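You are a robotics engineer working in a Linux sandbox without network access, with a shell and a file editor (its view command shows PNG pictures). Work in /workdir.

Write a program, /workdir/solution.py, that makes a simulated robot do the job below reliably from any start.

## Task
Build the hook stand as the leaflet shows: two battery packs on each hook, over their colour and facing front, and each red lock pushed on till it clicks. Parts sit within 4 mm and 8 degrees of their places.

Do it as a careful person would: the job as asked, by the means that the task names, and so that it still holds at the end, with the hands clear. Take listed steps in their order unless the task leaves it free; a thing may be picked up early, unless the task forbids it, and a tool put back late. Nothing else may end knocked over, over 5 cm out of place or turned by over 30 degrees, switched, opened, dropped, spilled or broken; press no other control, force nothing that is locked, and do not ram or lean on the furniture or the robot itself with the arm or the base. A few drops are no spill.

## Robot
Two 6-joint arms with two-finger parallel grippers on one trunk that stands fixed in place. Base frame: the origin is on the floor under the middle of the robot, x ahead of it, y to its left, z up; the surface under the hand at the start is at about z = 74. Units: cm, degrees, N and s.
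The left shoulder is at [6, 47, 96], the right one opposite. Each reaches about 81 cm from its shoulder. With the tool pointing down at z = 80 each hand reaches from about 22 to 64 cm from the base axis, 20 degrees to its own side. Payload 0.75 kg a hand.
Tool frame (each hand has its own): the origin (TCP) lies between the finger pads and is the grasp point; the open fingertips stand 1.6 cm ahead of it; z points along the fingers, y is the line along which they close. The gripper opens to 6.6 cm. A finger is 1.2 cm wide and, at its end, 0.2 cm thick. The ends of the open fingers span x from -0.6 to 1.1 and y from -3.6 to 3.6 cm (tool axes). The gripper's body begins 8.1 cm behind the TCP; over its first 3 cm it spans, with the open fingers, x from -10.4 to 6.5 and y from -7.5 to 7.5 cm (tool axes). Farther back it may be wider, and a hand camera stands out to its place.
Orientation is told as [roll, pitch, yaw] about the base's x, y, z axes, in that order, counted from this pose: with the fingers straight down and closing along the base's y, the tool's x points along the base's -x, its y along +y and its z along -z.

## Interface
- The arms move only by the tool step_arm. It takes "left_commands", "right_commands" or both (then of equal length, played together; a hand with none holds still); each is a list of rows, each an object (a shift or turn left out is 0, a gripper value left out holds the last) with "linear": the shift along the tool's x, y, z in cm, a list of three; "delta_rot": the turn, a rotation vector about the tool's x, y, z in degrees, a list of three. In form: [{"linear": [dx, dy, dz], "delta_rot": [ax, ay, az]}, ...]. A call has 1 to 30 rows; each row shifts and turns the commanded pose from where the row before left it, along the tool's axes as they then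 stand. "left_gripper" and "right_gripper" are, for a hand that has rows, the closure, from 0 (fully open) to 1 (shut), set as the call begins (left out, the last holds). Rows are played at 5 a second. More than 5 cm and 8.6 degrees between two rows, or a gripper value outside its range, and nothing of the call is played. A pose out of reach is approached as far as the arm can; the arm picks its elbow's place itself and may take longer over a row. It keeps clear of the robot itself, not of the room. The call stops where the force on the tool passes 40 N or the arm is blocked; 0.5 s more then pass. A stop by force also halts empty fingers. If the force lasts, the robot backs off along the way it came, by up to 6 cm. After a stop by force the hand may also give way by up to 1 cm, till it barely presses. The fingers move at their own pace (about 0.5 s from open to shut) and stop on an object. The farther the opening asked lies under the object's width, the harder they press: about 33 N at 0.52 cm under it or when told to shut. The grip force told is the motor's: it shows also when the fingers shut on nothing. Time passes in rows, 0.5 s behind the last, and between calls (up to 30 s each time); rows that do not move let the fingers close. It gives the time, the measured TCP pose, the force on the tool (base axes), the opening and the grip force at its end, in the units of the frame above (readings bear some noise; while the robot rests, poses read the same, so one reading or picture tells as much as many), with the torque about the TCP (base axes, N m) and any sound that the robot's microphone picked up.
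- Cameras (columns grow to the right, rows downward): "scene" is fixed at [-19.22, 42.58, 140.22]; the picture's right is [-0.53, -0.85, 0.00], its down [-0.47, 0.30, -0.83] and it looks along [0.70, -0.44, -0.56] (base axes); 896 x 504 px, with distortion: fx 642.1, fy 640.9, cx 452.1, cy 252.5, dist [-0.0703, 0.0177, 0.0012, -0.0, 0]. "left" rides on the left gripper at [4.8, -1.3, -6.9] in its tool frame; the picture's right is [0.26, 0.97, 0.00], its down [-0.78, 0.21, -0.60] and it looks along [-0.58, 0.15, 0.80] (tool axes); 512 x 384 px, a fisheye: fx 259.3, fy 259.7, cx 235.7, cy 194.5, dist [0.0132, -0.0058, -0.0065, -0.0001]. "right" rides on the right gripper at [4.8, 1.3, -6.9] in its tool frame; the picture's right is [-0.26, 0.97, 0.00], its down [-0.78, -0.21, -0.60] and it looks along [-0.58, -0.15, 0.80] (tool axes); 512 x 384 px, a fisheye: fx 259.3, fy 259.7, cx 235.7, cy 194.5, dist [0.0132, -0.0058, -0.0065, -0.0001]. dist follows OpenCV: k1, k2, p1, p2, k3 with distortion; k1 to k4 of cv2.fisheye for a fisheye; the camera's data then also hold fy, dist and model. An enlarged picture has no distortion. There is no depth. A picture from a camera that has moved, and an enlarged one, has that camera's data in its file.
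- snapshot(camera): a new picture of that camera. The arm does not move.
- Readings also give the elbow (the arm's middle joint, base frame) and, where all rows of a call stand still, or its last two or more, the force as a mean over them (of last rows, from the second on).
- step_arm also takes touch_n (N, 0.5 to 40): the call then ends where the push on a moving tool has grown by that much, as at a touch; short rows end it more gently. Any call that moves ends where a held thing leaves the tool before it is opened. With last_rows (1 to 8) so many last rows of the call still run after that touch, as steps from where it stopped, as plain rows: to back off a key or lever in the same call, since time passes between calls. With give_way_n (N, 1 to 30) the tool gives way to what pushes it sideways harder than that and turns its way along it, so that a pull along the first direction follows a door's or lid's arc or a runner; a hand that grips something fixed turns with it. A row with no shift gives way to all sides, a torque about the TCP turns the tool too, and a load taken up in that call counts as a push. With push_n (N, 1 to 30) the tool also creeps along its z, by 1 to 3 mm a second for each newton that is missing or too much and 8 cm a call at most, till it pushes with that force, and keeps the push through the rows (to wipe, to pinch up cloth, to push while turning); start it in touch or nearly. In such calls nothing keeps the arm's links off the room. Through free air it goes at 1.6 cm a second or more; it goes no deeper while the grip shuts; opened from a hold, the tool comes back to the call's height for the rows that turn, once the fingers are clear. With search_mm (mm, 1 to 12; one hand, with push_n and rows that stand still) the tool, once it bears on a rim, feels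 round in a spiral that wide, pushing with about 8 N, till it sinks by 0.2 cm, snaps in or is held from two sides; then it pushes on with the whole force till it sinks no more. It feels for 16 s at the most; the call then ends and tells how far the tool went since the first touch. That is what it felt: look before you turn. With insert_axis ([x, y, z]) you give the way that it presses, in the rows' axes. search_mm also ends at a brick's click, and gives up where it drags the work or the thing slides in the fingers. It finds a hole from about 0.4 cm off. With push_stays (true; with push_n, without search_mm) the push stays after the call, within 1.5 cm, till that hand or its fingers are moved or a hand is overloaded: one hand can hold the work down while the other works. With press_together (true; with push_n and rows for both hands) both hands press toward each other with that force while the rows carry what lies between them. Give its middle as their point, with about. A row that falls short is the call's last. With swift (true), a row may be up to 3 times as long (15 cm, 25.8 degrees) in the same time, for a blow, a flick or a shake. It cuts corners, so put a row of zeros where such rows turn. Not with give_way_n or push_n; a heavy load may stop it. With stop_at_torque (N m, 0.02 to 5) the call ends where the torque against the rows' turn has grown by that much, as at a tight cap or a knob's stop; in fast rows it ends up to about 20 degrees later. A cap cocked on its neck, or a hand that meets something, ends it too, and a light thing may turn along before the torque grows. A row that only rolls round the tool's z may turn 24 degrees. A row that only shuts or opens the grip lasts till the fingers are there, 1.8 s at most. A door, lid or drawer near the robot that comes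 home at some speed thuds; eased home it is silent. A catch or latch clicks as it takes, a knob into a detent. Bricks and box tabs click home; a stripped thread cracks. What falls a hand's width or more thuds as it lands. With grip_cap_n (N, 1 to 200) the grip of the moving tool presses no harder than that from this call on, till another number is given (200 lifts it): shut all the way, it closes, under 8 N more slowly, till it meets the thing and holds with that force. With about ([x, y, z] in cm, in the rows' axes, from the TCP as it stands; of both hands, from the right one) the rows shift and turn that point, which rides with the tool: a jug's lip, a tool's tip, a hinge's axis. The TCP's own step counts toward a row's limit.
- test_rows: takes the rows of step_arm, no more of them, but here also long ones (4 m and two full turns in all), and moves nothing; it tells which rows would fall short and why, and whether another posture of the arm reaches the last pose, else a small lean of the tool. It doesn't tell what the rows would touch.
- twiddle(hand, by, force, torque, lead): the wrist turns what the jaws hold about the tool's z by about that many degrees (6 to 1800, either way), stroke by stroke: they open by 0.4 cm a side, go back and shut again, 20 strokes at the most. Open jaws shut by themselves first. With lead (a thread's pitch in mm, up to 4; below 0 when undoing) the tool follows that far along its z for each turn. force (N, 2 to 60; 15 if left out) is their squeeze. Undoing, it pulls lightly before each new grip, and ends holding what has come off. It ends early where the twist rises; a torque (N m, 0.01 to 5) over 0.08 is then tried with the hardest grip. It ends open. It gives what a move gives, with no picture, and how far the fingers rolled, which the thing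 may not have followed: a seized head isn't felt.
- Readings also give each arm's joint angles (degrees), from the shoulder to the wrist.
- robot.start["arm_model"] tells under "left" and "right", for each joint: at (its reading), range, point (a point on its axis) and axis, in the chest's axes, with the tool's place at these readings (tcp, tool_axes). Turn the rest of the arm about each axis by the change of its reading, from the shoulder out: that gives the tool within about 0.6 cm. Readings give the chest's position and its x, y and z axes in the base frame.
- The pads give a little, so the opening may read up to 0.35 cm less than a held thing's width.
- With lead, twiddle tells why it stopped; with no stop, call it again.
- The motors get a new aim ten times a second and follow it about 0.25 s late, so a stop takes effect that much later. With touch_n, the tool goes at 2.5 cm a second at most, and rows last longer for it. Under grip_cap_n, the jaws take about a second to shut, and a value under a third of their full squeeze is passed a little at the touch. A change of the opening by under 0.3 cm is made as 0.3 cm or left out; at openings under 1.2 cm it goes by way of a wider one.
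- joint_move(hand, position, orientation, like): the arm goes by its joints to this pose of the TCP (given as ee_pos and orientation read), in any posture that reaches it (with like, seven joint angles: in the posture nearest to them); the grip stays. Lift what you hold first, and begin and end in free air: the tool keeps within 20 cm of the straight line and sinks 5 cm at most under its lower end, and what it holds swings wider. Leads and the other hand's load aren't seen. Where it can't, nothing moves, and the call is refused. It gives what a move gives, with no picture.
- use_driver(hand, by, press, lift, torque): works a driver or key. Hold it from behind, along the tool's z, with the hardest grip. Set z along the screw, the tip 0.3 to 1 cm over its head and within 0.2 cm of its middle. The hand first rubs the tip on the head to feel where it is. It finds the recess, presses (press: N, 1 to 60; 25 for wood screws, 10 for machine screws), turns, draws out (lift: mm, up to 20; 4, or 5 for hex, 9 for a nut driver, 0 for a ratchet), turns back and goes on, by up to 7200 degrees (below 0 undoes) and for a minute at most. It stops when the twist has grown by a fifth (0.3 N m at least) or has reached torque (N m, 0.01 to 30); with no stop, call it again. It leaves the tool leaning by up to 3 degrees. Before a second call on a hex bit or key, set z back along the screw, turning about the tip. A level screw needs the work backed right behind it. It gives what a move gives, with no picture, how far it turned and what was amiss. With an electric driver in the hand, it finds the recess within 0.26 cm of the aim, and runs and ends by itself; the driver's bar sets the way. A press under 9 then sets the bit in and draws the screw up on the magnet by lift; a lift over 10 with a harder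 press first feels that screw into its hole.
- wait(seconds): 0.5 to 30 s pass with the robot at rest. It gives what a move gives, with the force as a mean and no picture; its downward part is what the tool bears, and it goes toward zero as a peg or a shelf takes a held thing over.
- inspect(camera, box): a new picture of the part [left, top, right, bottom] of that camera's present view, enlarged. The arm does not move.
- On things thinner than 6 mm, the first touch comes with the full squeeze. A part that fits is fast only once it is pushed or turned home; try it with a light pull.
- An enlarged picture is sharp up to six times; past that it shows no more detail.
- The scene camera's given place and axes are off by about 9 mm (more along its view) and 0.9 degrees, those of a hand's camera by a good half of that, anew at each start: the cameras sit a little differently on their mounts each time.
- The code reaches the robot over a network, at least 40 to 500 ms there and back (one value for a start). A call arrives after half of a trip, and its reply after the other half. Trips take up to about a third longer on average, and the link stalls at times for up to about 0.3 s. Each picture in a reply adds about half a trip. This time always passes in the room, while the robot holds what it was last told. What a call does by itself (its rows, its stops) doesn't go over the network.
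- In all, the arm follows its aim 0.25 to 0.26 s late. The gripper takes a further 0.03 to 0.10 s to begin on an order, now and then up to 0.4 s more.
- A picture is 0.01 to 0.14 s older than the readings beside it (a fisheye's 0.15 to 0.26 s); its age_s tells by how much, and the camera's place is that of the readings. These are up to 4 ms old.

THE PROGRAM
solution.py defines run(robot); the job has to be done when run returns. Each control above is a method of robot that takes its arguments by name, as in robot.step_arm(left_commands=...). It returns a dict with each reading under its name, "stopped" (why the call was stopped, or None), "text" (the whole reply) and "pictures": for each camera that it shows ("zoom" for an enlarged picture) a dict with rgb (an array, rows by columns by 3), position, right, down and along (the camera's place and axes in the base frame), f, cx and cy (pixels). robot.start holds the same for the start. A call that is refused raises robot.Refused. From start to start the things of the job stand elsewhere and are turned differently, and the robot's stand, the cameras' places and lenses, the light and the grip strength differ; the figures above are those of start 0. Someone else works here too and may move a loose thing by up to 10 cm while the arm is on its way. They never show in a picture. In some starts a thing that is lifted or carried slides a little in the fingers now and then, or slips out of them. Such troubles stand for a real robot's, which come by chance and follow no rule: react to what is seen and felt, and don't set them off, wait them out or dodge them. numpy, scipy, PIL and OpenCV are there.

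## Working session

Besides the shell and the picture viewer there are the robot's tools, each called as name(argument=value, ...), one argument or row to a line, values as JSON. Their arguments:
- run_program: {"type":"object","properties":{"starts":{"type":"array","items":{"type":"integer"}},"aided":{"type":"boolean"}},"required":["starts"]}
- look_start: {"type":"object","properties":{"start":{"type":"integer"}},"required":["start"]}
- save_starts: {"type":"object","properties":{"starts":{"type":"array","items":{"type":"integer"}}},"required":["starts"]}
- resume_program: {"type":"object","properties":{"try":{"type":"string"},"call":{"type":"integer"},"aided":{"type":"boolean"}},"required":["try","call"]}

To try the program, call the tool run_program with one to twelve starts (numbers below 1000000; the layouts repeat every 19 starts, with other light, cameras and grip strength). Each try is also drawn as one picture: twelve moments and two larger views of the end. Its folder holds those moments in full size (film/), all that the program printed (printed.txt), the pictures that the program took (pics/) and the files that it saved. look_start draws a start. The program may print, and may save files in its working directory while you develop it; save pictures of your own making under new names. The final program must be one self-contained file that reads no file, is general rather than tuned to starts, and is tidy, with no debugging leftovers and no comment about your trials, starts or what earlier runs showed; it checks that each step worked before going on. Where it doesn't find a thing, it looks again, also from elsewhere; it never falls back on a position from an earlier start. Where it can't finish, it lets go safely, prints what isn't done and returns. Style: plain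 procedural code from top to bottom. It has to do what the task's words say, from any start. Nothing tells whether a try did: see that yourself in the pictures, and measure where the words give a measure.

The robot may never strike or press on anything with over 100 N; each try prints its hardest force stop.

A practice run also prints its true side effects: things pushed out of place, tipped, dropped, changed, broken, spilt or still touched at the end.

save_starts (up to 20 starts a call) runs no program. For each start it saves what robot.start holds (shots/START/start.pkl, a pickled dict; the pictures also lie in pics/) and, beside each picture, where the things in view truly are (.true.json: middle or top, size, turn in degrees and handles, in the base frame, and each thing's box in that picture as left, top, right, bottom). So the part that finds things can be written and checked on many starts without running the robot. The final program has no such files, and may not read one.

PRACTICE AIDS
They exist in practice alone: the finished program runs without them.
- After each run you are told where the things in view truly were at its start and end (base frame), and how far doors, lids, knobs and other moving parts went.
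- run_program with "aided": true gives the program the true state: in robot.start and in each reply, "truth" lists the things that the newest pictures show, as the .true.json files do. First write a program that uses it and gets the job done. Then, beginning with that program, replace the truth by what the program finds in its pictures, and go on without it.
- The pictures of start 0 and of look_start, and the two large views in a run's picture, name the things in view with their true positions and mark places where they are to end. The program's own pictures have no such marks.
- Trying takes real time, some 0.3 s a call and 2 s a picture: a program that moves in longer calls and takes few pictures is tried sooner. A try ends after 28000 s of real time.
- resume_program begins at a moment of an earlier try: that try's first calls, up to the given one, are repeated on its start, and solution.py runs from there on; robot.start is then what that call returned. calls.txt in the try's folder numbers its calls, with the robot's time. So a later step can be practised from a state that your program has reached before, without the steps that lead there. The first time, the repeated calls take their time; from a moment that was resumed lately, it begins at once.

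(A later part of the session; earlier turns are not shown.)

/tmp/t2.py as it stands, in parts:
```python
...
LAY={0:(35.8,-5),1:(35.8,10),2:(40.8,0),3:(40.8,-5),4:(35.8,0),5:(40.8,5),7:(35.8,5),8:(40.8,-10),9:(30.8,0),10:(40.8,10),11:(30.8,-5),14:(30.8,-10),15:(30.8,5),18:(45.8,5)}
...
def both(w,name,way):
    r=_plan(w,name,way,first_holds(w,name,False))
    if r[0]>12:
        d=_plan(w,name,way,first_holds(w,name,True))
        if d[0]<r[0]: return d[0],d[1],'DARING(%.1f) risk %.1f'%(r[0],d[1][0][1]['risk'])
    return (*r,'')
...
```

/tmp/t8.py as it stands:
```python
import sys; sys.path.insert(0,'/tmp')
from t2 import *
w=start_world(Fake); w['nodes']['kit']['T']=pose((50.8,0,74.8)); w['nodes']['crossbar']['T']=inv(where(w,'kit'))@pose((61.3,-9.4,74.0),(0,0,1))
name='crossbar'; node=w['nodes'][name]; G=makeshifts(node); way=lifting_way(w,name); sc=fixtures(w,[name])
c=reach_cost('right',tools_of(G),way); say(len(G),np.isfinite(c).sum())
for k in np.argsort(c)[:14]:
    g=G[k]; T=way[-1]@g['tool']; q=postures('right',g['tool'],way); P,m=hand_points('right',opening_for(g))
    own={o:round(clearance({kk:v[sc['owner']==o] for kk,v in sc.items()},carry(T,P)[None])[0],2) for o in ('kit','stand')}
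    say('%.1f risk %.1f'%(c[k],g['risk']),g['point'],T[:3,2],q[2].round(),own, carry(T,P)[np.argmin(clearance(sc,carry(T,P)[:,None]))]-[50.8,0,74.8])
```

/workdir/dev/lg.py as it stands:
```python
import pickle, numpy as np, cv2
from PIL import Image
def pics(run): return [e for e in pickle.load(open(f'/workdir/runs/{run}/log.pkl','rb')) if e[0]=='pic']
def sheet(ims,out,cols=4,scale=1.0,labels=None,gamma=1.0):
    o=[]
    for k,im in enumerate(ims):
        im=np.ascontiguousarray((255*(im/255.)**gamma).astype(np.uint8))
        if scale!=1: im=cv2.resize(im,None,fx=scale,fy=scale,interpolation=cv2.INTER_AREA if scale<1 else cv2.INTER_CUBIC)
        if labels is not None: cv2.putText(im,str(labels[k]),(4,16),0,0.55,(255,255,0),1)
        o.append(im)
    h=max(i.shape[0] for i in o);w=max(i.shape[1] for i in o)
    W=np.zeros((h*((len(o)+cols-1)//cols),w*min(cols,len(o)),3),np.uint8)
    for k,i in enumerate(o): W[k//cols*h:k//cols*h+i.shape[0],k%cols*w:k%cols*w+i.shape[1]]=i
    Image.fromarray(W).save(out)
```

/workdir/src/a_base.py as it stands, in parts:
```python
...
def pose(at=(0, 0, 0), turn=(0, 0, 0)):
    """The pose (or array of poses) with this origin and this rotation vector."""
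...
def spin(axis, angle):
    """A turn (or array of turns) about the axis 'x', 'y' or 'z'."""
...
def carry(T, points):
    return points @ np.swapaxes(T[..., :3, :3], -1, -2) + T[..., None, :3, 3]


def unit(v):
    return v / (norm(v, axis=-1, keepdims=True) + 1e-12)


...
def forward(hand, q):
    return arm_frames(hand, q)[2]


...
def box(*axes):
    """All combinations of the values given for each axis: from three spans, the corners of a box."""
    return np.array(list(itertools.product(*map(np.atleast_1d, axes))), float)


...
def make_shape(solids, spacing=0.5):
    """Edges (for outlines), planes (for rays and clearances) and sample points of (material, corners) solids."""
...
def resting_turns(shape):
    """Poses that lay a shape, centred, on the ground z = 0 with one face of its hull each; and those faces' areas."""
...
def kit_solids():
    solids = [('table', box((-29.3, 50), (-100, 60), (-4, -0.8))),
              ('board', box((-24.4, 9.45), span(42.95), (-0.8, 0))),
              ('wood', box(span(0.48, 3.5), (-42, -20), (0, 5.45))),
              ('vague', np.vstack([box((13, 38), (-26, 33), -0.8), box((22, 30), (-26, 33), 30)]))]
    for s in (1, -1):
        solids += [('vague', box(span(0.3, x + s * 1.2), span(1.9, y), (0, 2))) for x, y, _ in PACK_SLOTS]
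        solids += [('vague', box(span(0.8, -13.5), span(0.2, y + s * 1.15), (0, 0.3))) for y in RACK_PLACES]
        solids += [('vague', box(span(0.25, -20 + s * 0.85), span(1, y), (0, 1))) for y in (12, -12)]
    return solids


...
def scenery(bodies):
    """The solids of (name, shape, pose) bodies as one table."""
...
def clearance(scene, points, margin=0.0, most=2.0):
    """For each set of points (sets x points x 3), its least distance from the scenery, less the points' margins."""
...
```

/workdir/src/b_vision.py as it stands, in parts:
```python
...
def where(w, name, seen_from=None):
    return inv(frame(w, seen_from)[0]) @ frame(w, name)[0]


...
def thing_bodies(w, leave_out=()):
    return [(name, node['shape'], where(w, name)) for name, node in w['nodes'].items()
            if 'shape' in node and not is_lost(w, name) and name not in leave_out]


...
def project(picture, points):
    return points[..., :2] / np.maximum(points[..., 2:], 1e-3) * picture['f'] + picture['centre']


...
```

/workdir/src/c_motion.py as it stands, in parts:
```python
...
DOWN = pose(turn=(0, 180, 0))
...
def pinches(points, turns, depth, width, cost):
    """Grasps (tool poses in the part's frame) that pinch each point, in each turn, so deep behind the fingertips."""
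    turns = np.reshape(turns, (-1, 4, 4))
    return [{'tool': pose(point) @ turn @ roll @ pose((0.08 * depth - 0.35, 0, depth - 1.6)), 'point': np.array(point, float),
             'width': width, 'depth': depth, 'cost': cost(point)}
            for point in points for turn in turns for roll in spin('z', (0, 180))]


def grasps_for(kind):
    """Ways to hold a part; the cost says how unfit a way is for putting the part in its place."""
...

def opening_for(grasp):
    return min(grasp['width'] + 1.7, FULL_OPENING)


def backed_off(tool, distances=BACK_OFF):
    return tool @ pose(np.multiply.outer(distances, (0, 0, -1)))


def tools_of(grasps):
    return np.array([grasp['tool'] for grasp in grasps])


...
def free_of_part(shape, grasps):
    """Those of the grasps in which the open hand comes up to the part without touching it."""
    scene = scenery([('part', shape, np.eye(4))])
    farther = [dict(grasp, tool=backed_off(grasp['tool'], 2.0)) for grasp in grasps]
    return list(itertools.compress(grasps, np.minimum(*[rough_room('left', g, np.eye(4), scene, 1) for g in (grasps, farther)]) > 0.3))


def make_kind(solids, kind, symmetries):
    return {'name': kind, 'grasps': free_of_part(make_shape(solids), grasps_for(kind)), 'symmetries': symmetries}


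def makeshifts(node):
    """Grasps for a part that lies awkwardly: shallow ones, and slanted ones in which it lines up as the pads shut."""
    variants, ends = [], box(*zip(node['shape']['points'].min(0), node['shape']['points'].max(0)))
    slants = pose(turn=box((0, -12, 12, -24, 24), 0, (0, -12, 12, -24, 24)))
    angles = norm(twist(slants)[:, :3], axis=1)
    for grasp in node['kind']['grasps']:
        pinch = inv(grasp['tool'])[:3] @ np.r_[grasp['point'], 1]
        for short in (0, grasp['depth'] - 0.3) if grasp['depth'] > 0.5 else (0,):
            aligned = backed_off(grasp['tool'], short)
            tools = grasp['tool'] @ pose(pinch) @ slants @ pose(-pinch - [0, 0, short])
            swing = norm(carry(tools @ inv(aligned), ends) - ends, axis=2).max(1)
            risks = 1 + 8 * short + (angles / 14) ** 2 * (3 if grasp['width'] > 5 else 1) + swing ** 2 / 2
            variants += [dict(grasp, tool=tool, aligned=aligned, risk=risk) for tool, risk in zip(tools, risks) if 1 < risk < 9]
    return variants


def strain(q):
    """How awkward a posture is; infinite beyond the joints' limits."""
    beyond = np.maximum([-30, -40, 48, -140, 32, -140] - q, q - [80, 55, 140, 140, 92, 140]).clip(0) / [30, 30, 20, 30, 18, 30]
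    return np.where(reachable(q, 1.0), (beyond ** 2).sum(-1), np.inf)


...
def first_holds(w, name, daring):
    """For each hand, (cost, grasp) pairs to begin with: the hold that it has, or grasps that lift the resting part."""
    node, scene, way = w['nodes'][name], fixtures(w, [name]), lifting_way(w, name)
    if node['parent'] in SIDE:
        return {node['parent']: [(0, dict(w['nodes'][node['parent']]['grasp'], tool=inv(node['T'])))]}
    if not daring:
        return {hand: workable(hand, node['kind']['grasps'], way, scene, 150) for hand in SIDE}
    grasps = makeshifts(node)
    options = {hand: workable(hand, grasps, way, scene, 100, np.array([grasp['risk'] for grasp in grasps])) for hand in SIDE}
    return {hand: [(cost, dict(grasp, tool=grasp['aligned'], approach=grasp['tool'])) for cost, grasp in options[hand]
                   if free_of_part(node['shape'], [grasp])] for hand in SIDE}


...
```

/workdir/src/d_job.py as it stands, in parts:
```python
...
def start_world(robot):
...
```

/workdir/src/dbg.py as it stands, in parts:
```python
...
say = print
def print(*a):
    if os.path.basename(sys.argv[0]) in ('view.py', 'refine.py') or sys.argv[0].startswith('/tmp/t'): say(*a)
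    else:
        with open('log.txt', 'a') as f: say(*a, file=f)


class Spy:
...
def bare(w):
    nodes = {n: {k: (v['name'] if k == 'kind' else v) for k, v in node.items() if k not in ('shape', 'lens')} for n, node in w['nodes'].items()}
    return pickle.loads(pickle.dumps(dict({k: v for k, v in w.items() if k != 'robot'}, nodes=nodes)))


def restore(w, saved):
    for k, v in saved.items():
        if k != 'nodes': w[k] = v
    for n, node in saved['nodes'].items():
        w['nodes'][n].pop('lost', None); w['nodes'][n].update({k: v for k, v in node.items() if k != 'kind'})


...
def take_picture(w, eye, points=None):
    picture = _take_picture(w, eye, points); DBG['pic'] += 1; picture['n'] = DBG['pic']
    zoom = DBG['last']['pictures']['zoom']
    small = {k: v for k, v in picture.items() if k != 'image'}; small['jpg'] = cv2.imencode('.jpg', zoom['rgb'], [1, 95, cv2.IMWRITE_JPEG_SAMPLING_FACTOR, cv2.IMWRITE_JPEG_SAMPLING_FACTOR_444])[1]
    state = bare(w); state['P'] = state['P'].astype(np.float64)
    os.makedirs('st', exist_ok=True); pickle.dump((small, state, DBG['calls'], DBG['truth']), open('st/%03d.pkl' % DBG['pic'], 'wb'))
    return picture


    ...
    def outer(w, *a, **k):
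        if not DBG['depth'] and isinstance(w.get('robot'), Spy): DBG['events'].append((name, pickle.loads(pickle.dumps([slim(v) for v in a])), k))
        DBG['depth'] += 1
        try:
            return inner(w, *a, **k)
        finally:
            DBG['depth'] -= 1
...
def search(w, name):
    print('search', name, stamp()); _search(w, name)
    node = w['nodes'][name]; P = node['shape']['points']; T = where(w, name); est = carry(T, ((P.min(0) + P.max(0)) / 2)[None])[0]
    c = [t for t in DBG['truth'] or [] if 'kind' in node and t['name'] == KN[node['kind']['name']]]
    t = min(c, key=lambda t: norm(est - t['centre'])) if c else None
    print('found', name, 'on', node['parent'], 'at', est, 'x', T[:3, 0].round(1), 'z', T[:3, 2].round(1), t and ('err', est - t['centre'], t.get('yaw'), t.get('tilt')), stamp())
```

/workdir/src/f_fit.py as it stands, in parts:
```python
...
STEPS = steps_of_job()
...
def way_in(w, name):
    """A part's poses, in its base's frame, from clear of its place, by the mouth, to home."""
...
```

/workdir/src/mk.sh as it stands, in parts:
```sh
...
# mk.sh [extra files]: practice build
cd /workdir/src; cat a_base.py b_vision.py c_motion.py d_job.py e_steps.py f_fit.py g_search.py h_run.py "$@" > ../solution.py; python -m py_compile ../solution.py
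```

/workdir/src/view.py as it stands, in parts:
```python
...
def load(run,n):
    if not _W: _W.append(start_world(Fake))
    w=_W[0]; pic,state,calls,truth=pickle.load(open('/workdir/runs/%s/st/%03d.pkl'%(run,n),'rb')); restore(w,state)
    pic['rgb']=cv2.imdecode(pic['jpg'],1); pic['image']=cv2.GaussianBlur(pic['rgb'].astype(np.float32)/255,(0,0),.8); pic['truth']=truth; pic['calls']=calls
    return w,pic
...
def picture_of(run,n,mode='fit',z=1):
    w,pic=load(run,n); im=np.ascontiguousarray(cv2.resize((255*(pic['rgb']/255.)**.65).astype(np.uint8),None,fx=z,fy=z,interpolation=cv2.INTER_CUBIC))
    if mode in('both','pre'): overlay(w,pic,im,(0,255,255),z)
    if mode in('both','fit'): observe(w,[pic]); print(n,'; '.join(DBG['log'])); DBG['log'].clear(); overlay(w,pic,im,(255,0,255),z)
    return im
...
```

View /tmp/a.png

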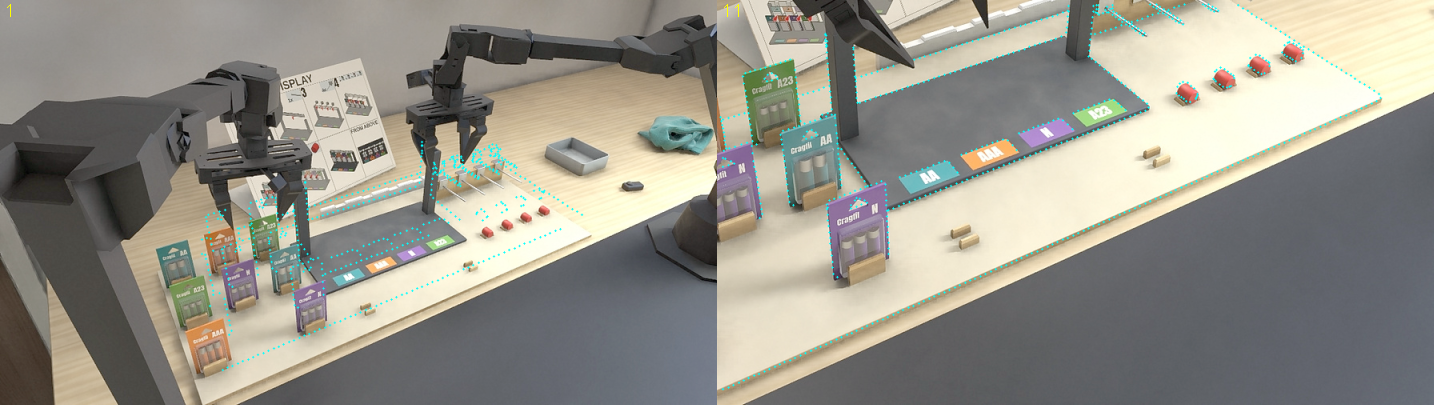

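```bash
cd /workdir/src; python - <<'E'
s=open('c_motion.py').read()
a=s.index("def makeshifts"); b=s.index("def strain")
s=s[:a]+'''def makeshifts(node, count=30000):
    """Grasps for a part that lies awkwardly: shallow ones, and slanted ones in which it lines up as the pads shut."""
    random, points = np.random.default_rng(0), node['shape']['points']
    grasps = random.choice(node['kind']['grasps'], count)
    depth, width = np.array([(grasp['depth'], grasp['width']) for grasp in grasps]).T
    pinch, slant = np.outer(depth, (-0.08, 0, -1)) + [0.35, 0, 1.6], random.normal(size=(count, 3)) * [12, 0, 10]
    short = (depth - 0.3) * random.uniform(-1, 1, count).clip(0)
    centred, back = tools_of(grasps) @ pose(pinch) @ spin('y', random.uniform(-7, 7, count)), pose(-pinch - np.outer(short, (0, 0, 1)))
    tools, ends = centred @ pose(turn=slant) @ back, box(*zip(points.min(0), points.max(0)))
    swing = norm(carry(tools @ inv(centred @ back), ends) - ends, axis=2).max(1)
    risks = 1 + 8 * short + (norm(slant, axis=1) / np.where(width > 5, 8, 14)) ** 2 + swing ** 2 / 2
    return [dict(grasps[k], tool=tools[k], aligned=centred[k] @ back[k], risk=risks[k]) for k in np.nonzero(risks < 9)[0]]


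'''+s[b:]
open('c_motion.py','w').write(s)
E
cat > /tmp/t11.py <<'E'
import sys; sys.path.insert(0,'/tmp')
from t2 import *
rng=np.random.default_rng(int(sys.argv[2])); kind=sys.argv[1]; w=start_world(Fake); init=bare(w); res=[]
for trial in range(int(sys.argv[3])):
    restore(w,pickle.loads(pickle.dumps(init))); L=rng.choice(list(LAY)); x0,y0=LAY[L]; w['nodes']['kit']['T']=pose((x0+20,y0,74.8))
    name=rng.choice([n for n in STEPS if kind in n]); src=where(w,name,'kit')[:3,3]
    for n,(base,goal) in STEPS.items():
        if n==name: break
        w['nodes'][n].update(parent=base,T=goal)
    way=where(w,base)@way_in(w,name); dst=(inv(where(w,'kit'))@way[0])[:3,3]; via=np.array([-19,rng.uniform(-10,10),0])
    sh=w['nodes'][name]['shape']; R,A=resting_turns(sh); sc=scenery(thing_bodies(w,[name])); C=None
    while C is None:
        a,b=[(src,via),(via,dst),(src,dst),(dst,dst)][rng.integers(4)]; p=(a+(b-a)*rng.uniform())*[1,1,0]+np.r_[rng.normal(size=2)*(6 if kind=='lock' else 3),0]
        O=spin('z',rng.uniform(0,360))@R[rng.choice(len(A),p=A/A.sum())]
        for z in (-.8,0,.6):
            T=where(w,'kit')@pose(p+[0,0,z])@O; c=clearance(sc,carry(pose((0,0,.1))@T,sh['points'])[None])[0]
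            if .05<c<.15 and p[0]>-27: C=T
    w['nodes'][name]['T']=inv(where(w,'kit'))@C; t=time.time(); cost,chain,note=both(w,name,way)
    if chain is None: note='firsts %s'%[sum(map(len,first_holds(w,name,d).values())) for d in (False,True)]
    res.append((cost,note))
    if cost>16: say('L%d %s kit%s x%s z%s %.0fs cost %.1f %s passes %s'%(L,name,p[:2].round(),C[:3,0].round(1),C[:3,2].round(1),time.time()-t,cost,note,chain and len(chain)-1))
say(kind,'n',len(res),'inf',sum(np.isinf(c) for c,_ in res),'daring',sum('DAR' in n for _,n in res),'median',np.median([c for c,_ in res]))
E
cd /workdir; export OMP_NUM_THREADS=1; (python /tmp/t2.py bar 9; python /tmp/t11.py lock 0 40; python /tmp/t11.py bar 0 15) > /tmp/o0 2>&1 & (python /tmp/t11.py pack 0 30;python /tmp/t11.py hook 0 25) > /tmp/o1 2>&1; wait; cat /tmp/o0 /tmp/o1 | sed 's/  */ /g' | cut -c1-170
```

```text
layout 9 (30.8, 0)
 crossbar 0.5s cost inf NONE
L0 lock 3 kit[-14. -1.] x[0. 0. 1.] z[ 0.9 -0.5 0. ] 94s cost 19.9 passes 2
L5 lock 3 kit[-13. -0.] x[-1. -0.2 0. ] z[-0.1 0.8 -0.6] 66s cost 21.9 passes 2
L10 lock 2 kit[-4. -4.] x[-0.4 0.9 0. ] z[-0.1 -0.1 -1. ] 1s cost inf firsts [0, 0] passes None
L8 lock 2 kit[-6. 10.] x[ 0.5 -0.9 0. ] z[0.1 0.1 1. ] 2s cost inf firsts [0, 0] passes None
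L4 lock 1 kit[-10. 9.] x[-0. -0. 1.] z[-0.8 0.5 0. ] 99s cost 19.8 passes 2
L1 lock 2 kit[-6. -6.] x[-0. -0. 1.] z[-0.2 1. 0. ] 30s cost 22.9 DARING(inf) risk 1.4 passes 2
lock n 40 inf 2 daring 10 median 3.259990643876594
L18 crossbar kit[-4. 0.] x[-0. -0. 1.] z[-0.6 0.8 0. ] 1s cost inf firsts [0, 0] passes None
L5 crossbar kit[-0. 4.] x[-0. 0. 1.] z[0.9 0.4 0. ] 1s cost inf firsts [0, 0] passes None
L5 crossbar kit[-5. 2.] x[-0. -0. 1.] z[-0.9 0.5 0. ] 2s cost inf firsts [0, 0] passes None
L15 crossbar kit[-5. 2.] x[0.9 0.4 0. ] z[ 0. -0. -1.] 1s cost inf firsts [0, 0] passes None
L2 crossbar kit[-0. 1.] x[-0.9 -0.3 0. ] z[-0. 0. -1.] 0s cost inf firsts [0, 0] passes None
bar n 15 inf 5 daring 2 median 5.70864219858661
L0 orange pack 2 kit[-8. 2.] x[ 0.5 0.6 -0.6] z[ 0.8 -0.7 0. ] 2s cost inf firsts [0, 0] passes None
L10 green pack 1 kit[ -7. -14.] x[ 0.1 -0.2 -1. ] z[-0.4 0.9 -0.2] 1s cost inf firsts [0, 0] passes None
L15 purple pack 2 kit[-7. -2.] x[ 0.1 -0.2 1. ] z[ 0.5 -0.8 -0.2] 1s cost inf firsts [0, 0] passes None
pack n 30 inf 3 daring 2 median 9.61604263881809
L0 hook 3 kit[-2. -2.] x[-0.8 0.6 0.1] z[0.6 0.8 0. ] 1s cost inf firsts [0, 0] passes None
L5 hook 3 kit[-1. -2.] x[-1. -0.3 0.1] z[ 0.3 -1. 0. ] 1s cost inf firsts [0, 0] passes None
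L10 hook 2 kit[2. 0.] x[-0.4 0.9 0.1] z[ 0. -0.1 1. ] 1s cost inf firsts [0, 0] passes None
L15 hook 2 kit[ -4. -13.] x[-0.9 0.3 0.2] z[-0.2 0.1 -1. ] 7s cost 16.8 DARING(inf) risk 3.4 passes 2
L5 hook 4 kit[ 4. -12.] x[ 0.9 -0.4 0.1] z[-0.4 -0.9 0. ] 1s cost inf firsts [0, 0] passes None
L14 hook 2 kit[-3. 3.] x[-0.8 -0.6 0.1] z[-0.6 0.8 0. ] 2s cost inf firsts [0, 0] passes None
L3 hook 1 kit[-3. 8.] x[-0.9 -0.5 0.1] z[ 0.5 -0.9 0. ] 1s cost inf firsts [0, 0] passes None
L4 hook 2 kit[-4. 9.] x[-0.9 -0.3 0.1] z[0.1 0. 1. ] 2s cost inf firsts [0, 0] passes None
L0 hook 4 kit[ 0. -10.] x[-0.9 0.5 0. ] z[0.5 0.9 0. ] 1s cost inf firsts [0, 0] passes None
L5 hook 1 kit[ 1. -20.] x[-0.3 -0.9 -0.3] z[-0.1 -0.3 1. ] 8s cost inf firsts [0, 9] passes None
L0 hook 1 kit[-3. 9.] x[-0.5 0.8 0.1] z[0.5 0.2 0.9] 1s cost inf firsts [0, 0] passes None
L15 hook 4 kit[ 1. -12.] x[-0.7 0.7 0.1] z[0.7 0.7 0. ] 1s cost inf firsts [0, 0] passes None
L10 hook 1 kit[ 3. -13.] x[1. 0.1 0.1] z[-0.1 1. 0. ] 1s cost inf firsts [0, 0] passes None
hook n 25 inf 12 daring 3 median 16.807851772229792
```

```bash
cd /workdir/src; python - <<'E'
s=open('c_motion.py').read()
a=s.index("def makeshifts"); b=s.index("def strain")
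s=s[:a]+'''def makeshifts(kind, points, T, scene, count=24000):
    """Grasps for a part that lies awkwardly at T: shallow ones, and askew ones in which it lines up as the pads shut."""
    random, up = np.random.default_rng(0), T[2, :3]
    grasps = random.choice([grasp for grasp in kind['grasps'] + kind['spares'] if grasp['tool'][:3, 2] @ up < 0.1], count)
    point, depth, width = (np.array([grasp[key] for grasp in grasps]) for key in ('point', 'depth', 'width'))
    short = (depth - 0.3) * random.uniform(-1, 1, count).clip(0)
    swivel, slant = random.normal(size=(2, count)) * np.where(width > 5, 7, [[25], [15]])
    closing = tools_of(grasps)[:, :3, 1]
    aligned = pose(point, closing * random.uniform(-7, 7, (count, 1))) @ pose(-point) @ backed_off(tools_of(grasps), short)
    askew = pose(point, np.outer(swivel, up)) @ pose(turn=unit(np.cross(closing, up)) * slant[:, None]) @ pose(-point)
    jam = -clearance(scene, carry(T @ askew, points[::len(points) // 50]), most=0.0)
    risks = 1 + 8 * short + ((swivel / 1.7) ** 2 + slant ** 2) / np.where(width > 5, 7, 15) ** 2 + (jam / 0.35) ** 2
    return [dict(grasps[k], tool=askew[k] @ aligned[k], aligned=aligned[k], risk=risks[k]) for k in np.nonzero(risks < 10)[0]]


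'''+s[b:]
s=s.replace("    grasps = makeshifts(node)\n","    grasps = makeshifts(node['kind'], node['shape']['points'], where(w, name), scene)\n")
s=s.replace('''def make_kind(solids, kind, symmetries):
    return {'name': kind, 'grasps': free_of_part(make_shape(solids), grasps_for(kind)), 'symmetries': symmetries}
''','''def make_kind(solids, kind, symmetries):
    return {'name': kind, 'grasps': free_of_part(make_shape(solids), grasps_for(kind)), 'spares': spares_for(kind), 'symmetries': symmetries}
''')
s=s.replace('''def opening_for(grasp):''','''def spares_for(kind):
    """More ways to lift a fallen hook, by its clip."""
    around = np.arange(0, 360, 5)
    across = pinches([(0, 0, -0.9)], spin('y', around) @ DOWN, 0.5, 2.4, lambda p: np.inf)
    along = pinches([(0, 0, -0.5)], spin('x', around) @ spin('z', 90) @ DOWN, 0.4, 1.69, lambda p: np.inf)
    return across + along if kind == 'hook' else []


def opening_for(grasp):''')
open('c_motion.py','w').write(s)
E
sed -i "s/G=makeshifts(node); way=lifting_way(w,name); sc=fixtures(w,\[name\])/sc=fixtures(w,[name]); G=makeshifts(node['kind'],node['shape']['points'],where(w,name),sc); way=lifting_way(w,name)/; s/for k in np.argsort(c)\[:14\]:/rr=rough_room('right',G,way[-1],sc,1); c[rr<0.1]=np.inf; say(np.isfinite(c).sum())\nfor k in np.argsort(c)[:10]:/; s/own, carry.*$/own, room_cost('right',g,way,sc))/" /tmp/t8.py; cd /workdir; python /tmp/t8.py | sed 's/np.float64//g'; python /tmp/t2.py bar 9
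```

```text
12337 720
0
inf risk 2.7 [0.   7.4  1.55] [-0.88 -0.47  0.  ] [ 36.  91.  11.  34. 165. 124.] {'kit': (-6.95), 'stand': (2.0)} inf
inf risk 3.3 [0.   7.4  1.55] [0.99 0.16 0.  ] [  50.   81.   49. -126.   55. -128.] {'kit': (-1.58), 'stand': (-0.6)} inf
inf risk 2.1 [0.   0.   1.35] [ 0.19 -0.52 -0.84] [ 43.  81.  11. -31. 101. 140.] {'kit': (-0.58), 'stand': (2.0)} inf
inf risk 1.0 [0.   7.4  1.35] [-0.02  0.22 -0.98] [ 36.  79.  11.  11.  84. -52.] {'kit': (-2.18), 'stand': (2.0)} inf
inf risk 2.6 [0.   7.4  1.55] [-0.6 -0.8 -0. ] [ 42.  91.  11. -42. 163.  49.] {'kit': (-5.08), 'stand': (2.0)} inf
inf risk 7.4 [ 0.   -7.4   1.55] [ 0.64 -0.77  0.  ] [  48.   97.   11.  -87.   98. -162.] {'kit': (-1.58), 'stand': (-0.3)} inf
inf risk 1.3 [0.   7.4  1.55] [ 0.91 -0.42  0.  ] [  56.   96.   11.  -93.   82. -162.] {'kit': (-1.58), 'stand': (-0.3)} inf
inf risk 1.6 [0.   7.4  1.55] [-0.88 -0.48 -0.  ] [ 37.  91.  11.  33. 165. 122.] {'kit': (-6.92), 'stand': (2.0)} inf
inf risk 5.7 [0.   7.4  1.55] [ 1.    0.09 -0.  ] [  52.   85.   40. -118.   55.   44.] {'kit': (-1.58), 'stand': (-0.3)} inf
inf risk 5.0 [0.   7.4  1.55] [-0.56  0.83  0.  ] [ 22.  94.  11.  87. 102. -16.] {'kit': (-4.77), 'stand': (2.0)} inf
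layout 9 (30.8, 0)
  crossbar       0.6s cost inf  NONE
```

```bash
cd /workdir/src; python - <<'E'
s=open('c_motion.py').read()
a=s.index("def spares_for"); b=s.index("def opening_for")
s=s[:a]+'''def spares_for(kind):
    """More ways to lift a part that is out of its holder: a bar by its top, a hook by its clip."""
    sideways = spin('x', np.arange(0, 360, 5)) @ spin('z', 90) @ DOWN
    if kind == 'bar':
        return pinches([(0, y, 1.95) for y in (0, 6.5, -6.5, 8.3, -8.3)], sideways, 0.3, 1.0, lambda p: 0.2 * abs(p[1]))
    if kind == 'hook':
        return (pinches([(0, 0, -0.9)], spin('y', np.arange(0, 360, 5)) @ DOWN, 0.5, 2.4, lambda p: np.inf)
                + pinches([(0, 0, -0.5)], sideways, 0.4, 1.69, lambda p: np.inf))
    return []


'''+s[b:]
open('c_motion.py','w').write(s)
E
cd /workdir; python /tmp/t8.py | sed 's/np.float64//g' | head -8; export OMP_NUM_THREADS=1; (python /tmp/t2.py bar 9; M=9 python /tmp/t2.py "green pack" 8 18; python /tmp/t11.py bar 0 15; python /tmp/t11.py pack 0 30) > /tmp/o0 2>&1 & (python /tmp/t11.py hook 0 25) > /tmp/o1 2>&1; wait; cat /tmp/o0 /tmp/o1 | sed 's/  */ /g' | cut -c1-170
```

```text
12301 859
64
0.1 risk 2.4 [ 0.   -6.5   1.95] [ 0.25  0.44 -0.86] [23. 55. 63. 28. 40. 98.] {'kit': (0.23), 'stand': (0.61)} inf
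0.1 risk 3.0 [ 0.   -8.3   1.95] [ 0.31  0.47 -0.83] [21. 52. 71. 36. 33. 85.] {'kit': (0.22), 'stand': (2.0)} inf
0.1 risk 2.4 [ 0.   -8.3   1.95] [ 0.3   0.35 -0.89] [ 24.  53.  66.  20.  38. 100.] {'kit': (0.28), 'stand': (1.95)} inf
0.1 risk 2.5 [ 0.   -6.5   1.95] [ 0.26  0.4  -0.88] [24. 55. 62. 23. 41. 92.] {'kit': (0.2), 'stand': (1.44)} inf
0.1 risk 2.0 [ 0.   -6.5   1.95] [ 0.25  0.32 -0.92] [ 26.  56.  58.  15.  45. 107.] {'kit': (0.34), 'stand': (0.29)} inf
0.1 risk 3.0 [ 0.   -8.3   1.95] [ 0.32  0.44 -0.84] [22. 52. 71. 32. 33. 82.] {'kit': (0.14), 'stand': (2.0)} inf
layout 9 (30.8, 0)
 crossbar 1.2s cost 8.2 DARING(inf) risk 3.5 r pt[0,-8.3,2] z[0,0.2,-1] y[1,0,0]
layout 8 (40.8, -10)
layout 18 (45.8, 5)
L18 crossbar kit[-4. 0.] x[-0. -0. 1.] z[-0.6 0.8 0. ] 1s cost inf firsts [0, 0] passes None
L5 crossbar kit[-0. 4.] x[-0. 0. 1.] z[0.9 0.4 0. ] 1s cost inf firsts [0, 0] passes None
L5 crossbar kit[-5. 2.] x[-0. -0. 1.] z[-0.9 0.5 0. ] 1s cost inf firsts [0, 0] passes None
bar n 15 inf 3 daring 4 median 5.615523952428305
L0 orange pack 2 kit[-8. 2.] x[ 0.5 0.6 -0.6] z[ 0.8 -0.7 0. ] 2s cost inf firsts [0, 0] passes None
L10 green pack 1 kit[ -7. -14.] x[ 0.1 -0.2 -1. ] z[-0.4 0.9 -0.2] 3s cost inf firsts [0, 0] passes None
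L15 purple pack 2 kit[-7. -2.] x[ 0.1 -0.2 1. ] z[ 0.5 -0.8 -0.2] 2s cost inf firsts [0, 0] passes None
pack n 30 inf 3 daring 2 median 9.82565728640332
L0 hook 3 kit[-2. -2.] x[-0.8 0.6 0.1] z[0.6 0.8 0. ] 3s cost inf firsts [0, 0] passes None
L5 hook 3 kit[-1. -2.] x[-1. -0.3 0.1] z[ 0.3 -1. 0. ] 2s cost inf firsts [0, 0] passes None
L5 hook 4 kit[ 4. -12.] x[ 0.9 -0.4 0.1] z[-0.4 -0.9 0. ] 1s cost inf firsts [0, 0] passes None
L3 hook 1 kit[-3. 8.] x[-0.9 -0.5 0.1] z[ 0.5 -0.9 0. ] 2s cost 17.4 DARING(inf) risk 5.1 passes 1
L0 hook 4 kit[ 0. -10.] x[-0.9 0.5 0. ] z[0.5 0.9 0. ] 2s cost inf firsts [0, 0] passes None
L15 hook 4 kit[ 1. -12.] x[-0.7 0.7 0.1] z[0.7 0.7 0. ] 2s cost inf firsts [0, 0] passes None
L10 hook 1 kit[ 3. -13.] x[1. 0.1 0.1] z[-0.1 1. 0. ] 1s cost inf firsts [0, 0] passes None
hook n 25 inf 6 daring 11 median 9.77071358385896
```

```bash
cd /workdir; sed -i "s/box((13, 38), (-26, 33), -0.8), box((22, 30), (-26, 33), 30)/box((14, 38), (-26, 33), -0.8), box((23.5, 30), (-26, 33), 30)/" src/a_base.py; grep -E "^p4(5[5-9]|6|7[0-2])" runs/022_start24/fits.txt | sed -E 's/(stand|kit|crossbar|teal[12]|orange[12]|purple[12]|green[12]|hook[234]) [0-9]+ [0-9.]+ \([^)]*\);? ?//g' | cut -c1-150; python src/view.py 022_start24 fit 0.55 6 461 462 463 464 465 466 467 468 469 >/dev/null
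```

```text
p46 lrs: hook1 8 0.95 (0.0,0.00,s0); lock1 19 1.00 (0.1,0.00,s0); 
p455 rls: lock2 11 0.98 (0.1,0.00,s0); hook1 117 0.83 (0.1,0.01,s1); lock1 102 0.95 (0.2,0.02,s1)
p458 rls: lock2 11 0.98 (0.1,0.00,s0); hook1 120 0.86 (0.0,0.01,s0); lock1 112 0.94 (0.4,0.01,s1)
p461 rls: lock2 11 0.95 (0.0,0.00,s0); hook1 117 0.85 (0.0,0.00,s0); lock1 112 0.96 (0.3,0.02,s1)
p464 rls: lock2 10 0.97 (0.1,0.00,s0); hook1 103 0.83 (0.0,0.00,s1); lock1 105 0.96 (0.7,0.02,s0)
p467 rls: lock2 10 0.98 (0.0,0.00,s0); hook1 104 0.82 (0.0,0.01,s1); lock1 106 0.78 (1.8,0.13,s11)
p470 rls: hook1 120 0.82 (0.1,0.02,s1); lock1 158 0.23 (1.6,0.07,s1)
```

View /tmp/a.png

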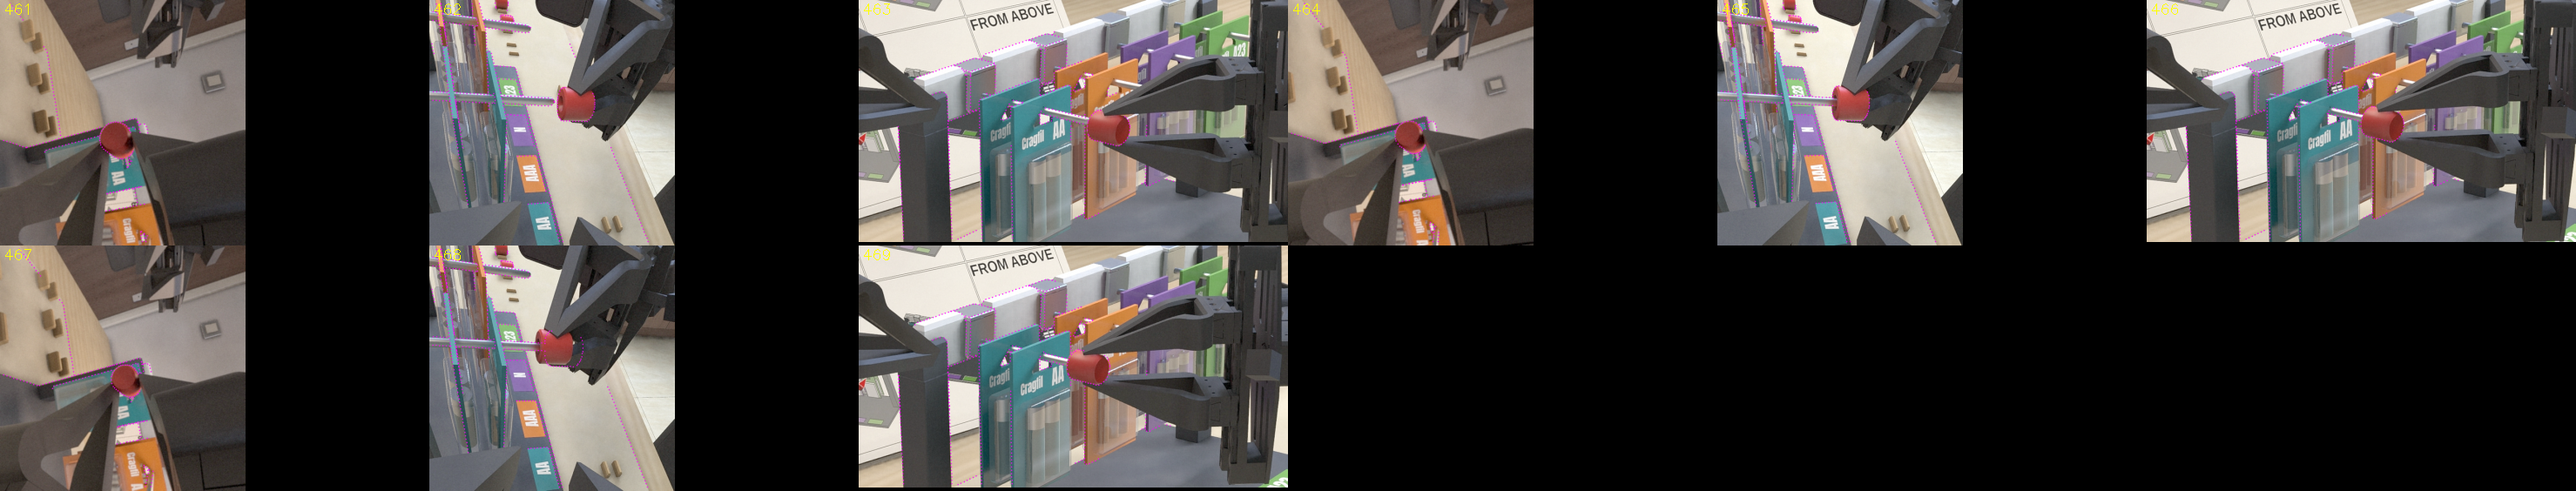

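```bash
cd /workdir; cat > /tmp/t12.py <<'E'
import sys; sys.path.insert(0,'/workdir/src')
from view import *
run,name=sys.argv[1:3]; ims=[]
for n in map(int,sys.argv[3:]):
    w,pic=load(run,n); im=picture_of(run,n,'fit',2); w,pic=load(run,n)
    c=(project(pic,carry(where(w,name,pic['camera']),np.zeros((1,3))))[0]*2).astype(int); r=int(2*pic['f']*float(os.environ.get('R',2.6))/norm(where(w,name,pic['camera'])[:3,3]))
    im=cv2.copyMakeBorder(im,r,r,r,r,0)[c[1]:c[1]+2*r,c[0]:c[0]+2*r]; ims.append(cv2.resize(im,(330,330),interpolation=cv2.INTER_AREA))
sheet(ims,'/tmp/a.png',int(os.environ.get('C',3)),1,labels=sys.argv[3:])
E
python /tmp/t12.py 022_start24 "lock 1" 464 465 466 467 468 469 >/dev/null; python - <<'E'
import pickle,numpy as np,sys
sys.path.insert(0,'/workdir/src')
from view import *
P=pickle.load(open('/workdir/runs/022_start24/plays.pkl','rb'))
for p in P:
    if 884<=p['call']<=898: say(p['call'],p['hand'],'before',forward(p['hand'],p['before'])[:3,3],'goal',forward(p['hand'],p['path'][-1])[:3,3],'after',forward(p['hand'],p['after'])[:3,3],'F',p['force'],p['after'].round())
E
```

```text
885 right before [47.19 15.6  90.33] goal [48.22 15.65 90.33] after [48.15 15.74 90.28] F [-4.0, -5.1, 1.9] [  61.   64.   53. -146.   32. -125.]
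889 right before [48.15 15.74 90.28] goal [49.32 15.65 90.34] after [49.1  15.87 90.36] F [-4.1, -6.4, 1.8] [  60.   65.   50. -146.   30. -125.]
893 right before [49.1  15.87 90.36] goal [49.73 15.69 90.34] after [49.16 16.11 90.53] F [-6.5, -7.0, 2.8] [  60.   66.   49. -147.   29. -124.]
898 right before [49.71 15.74 90.11] goal [46.38 12.73 90.05] after [46.15 12.85 89.87] F [3.2, 4.9, -2.4] [  61.   57.   69. -152.   39. -116.]
```

View /tmp/a.png

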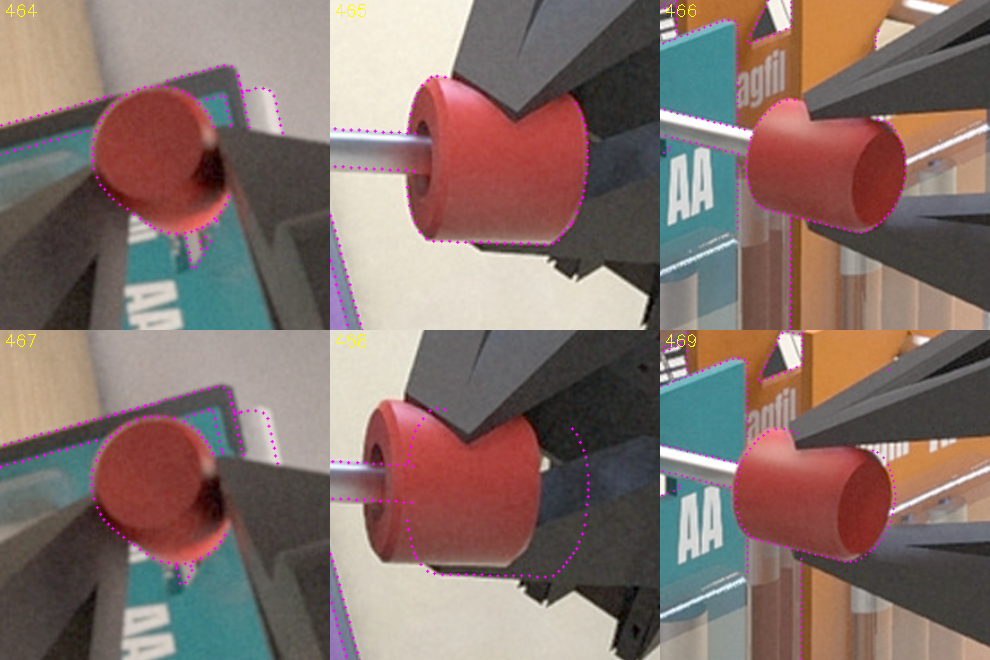

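```bash
cd /workdir; cat > /tmp/t13.py <<'E'
import sys; sys.path.insert(0,'/tmp')
from t6 import *
for n in (465,466,468,469,470,471,472):
    w,pic=load('022_start24',n); t=[(x['centre'],x.get('tilt')) for x in pic['truth'] if x['name']=='stop lock' and x['centre'][1]>0]; h=[x['centre'] for x in pic['truth'] if x['name']=='display hook' and x['centre'][1]>12]
    say(n,pic['calls'],t,h)
E
python /tmp/t13.py; sed -n '885,900p' runs/022_start24/calls.txt | cut -c1-170; grep -n "inspect" -m2 runs/022_start24/calls.txt | cut -c1-100; python - <<'E'
import pickle,glob
L=pickle.load(open('/workdir/runs/004_start17/log.pkl','rb'))
for e in L[:40]:
    try:
        if 'zoom' in str(e)[:3000] or 'inspect' in str(e)[:200]: print(type(e), list(e.keys()) if isinstance(e,dict) else [type(x) if not isinstance(x,dict) else list(x.keys()) for x in e]); break
    except Exception as x: print(x)
E
```

```text
465 891 [([50.8, 16.3, 90.2], 91)] [[56.3, 16.2, 90.9]]
466 892 [([50.8, 16.3, 90.2], 91)] [[56.3, 16.2, 90.9]]
468 895 [([51.4, 16.2, 90.2], 90)] [[56.3, 16.2, 90.9]]
469 896 [([51.4, 16.2, 90.2], 90)] [[56.3, 16.2, 90.9]]
470 899 [([53.0, 20.0, 76.4], 90)] [[56.3, 16.2, 90.9]]
471 900 [([53.0, 20.0, 76.4], 90)] [[56.3, 16.2, 90.9]]
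472 901 [([53.0, 20.0, 76.4], 90)] [[56.3, 16.2, 90.9]]
885 1612.9 s step_arm
886 1613.3 s inspect
887 1613.9 s inspect
888 1614.5 s inspect
889 1617.4 s step_arm
890 1617.8 s inspect
891 1618.4 s inspect
892 1619.0 s inspect
893 1621.7 s step_arm
894 1622.1 s inspect
895 1622.7 s inspect
896 1623.3 s inspect
897 1626.2 s step_arm
898 1628.8 s step_arm
899 1629.2 s inspect
900 1629.8 s inspect
3:3 3.5 s inspect
6:6 11.8 s inspect
```

```bash
cd /workdir; cat > /tmp/t14.py <<'E'
import re,glob,sys,numpy as np
XY={0:(35.8,-5),1:(35.8,10),2:(40.8,0),3:(40.8,-5),4:(35.8,0),5:(40.8,5),6:(35.8,0),7:(35.8,5),8:(40.8,-10),9:(30.8,0),10:(40.8,10),11:(30.8,-5),12:(30.8,-5),13:(40.8,-5),14:(30.8,-10),15:(30.8,5),16:(40.8,0),17:(30.8,0),18:(45.8,5)}
Y={'1':11.1,'2':3.7,'3':-3.7,'4':-11.1,'teal':11.1,'orange':3.7,'purple':-3.7,'green':-11.1}
R=[]
for f in sorted(sum((glob.glob('runs/%s_start*/log.txt'%r) for r in sys.argv[1:]),[])):
    s=int(re.search(r'start(\d+)',f)[1]); x0,y0=XY[s%19]; cur=None
    for l in open(f):
        m=re.match(r'plan (.*?) ([\d.]+) ([lr]) pt\[(.*?)\]',l)
        if m and '>' not in l and m[1]!='crossbar':
            n=m[1]; y=y0+Y[n.split()[0] if 'pack' in n else n[-1]]; x=x0+19.5+(float(m[4].split(',')[0]) if 'hook' in n else -10)
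            cur=dict(s=s,n=n,d=np.hypot(x-6,y-(47 if m[3]=='l' else -47)),e=[])
        elif l.startswith('entered') and cur:
            if not cur['e']: R.append(cur)
            cur['e'].append(np.abs(np.array(re.findall(r'-?[\d.]+',l),float)).max())
for k in ('hook','pack','lock'):
    for lo,hi in ((0,58),(58,65),(65,70),(70,75),(75,99)):
        r=[c for c in R if k in c['n'] and lo<=c['d']<hi]
        if r: print(k,lo,hi,'n',len(r),'retries',sum(len(c['e'])>1 for c in r),'first miss %.2f'%np.mean([c['e'][0] for c in r]))
E
python /tmp/t14.py 020 022
```

```text
hook 0 58 n 6 retries 0 first miss 0.09
hook 58 65 n 13 retries 1 first miss 0.15
hook 65 70 n 9 retries 0 first miss 0.12
hook 70 75 n 10 retries 2 first miss 0.39
pack 0 58 n 35 retries 0 first miss 0.08
pack 58 65 n 29 retries 0 first miss 0.10
pack 65 70 n 5 retries 0 first miss 0.13
lock 0 58 n 6 retries 1 first miss 0.21
lock 58 65 n 8 retries 0 first miss 0.12
lock 65 70 n 5 retries 1 first miss 0.19
lock 70 75 n 3 retries 0 first miss 0.15
lock 75 99 n 3 retries 0 first miss 0.13
```

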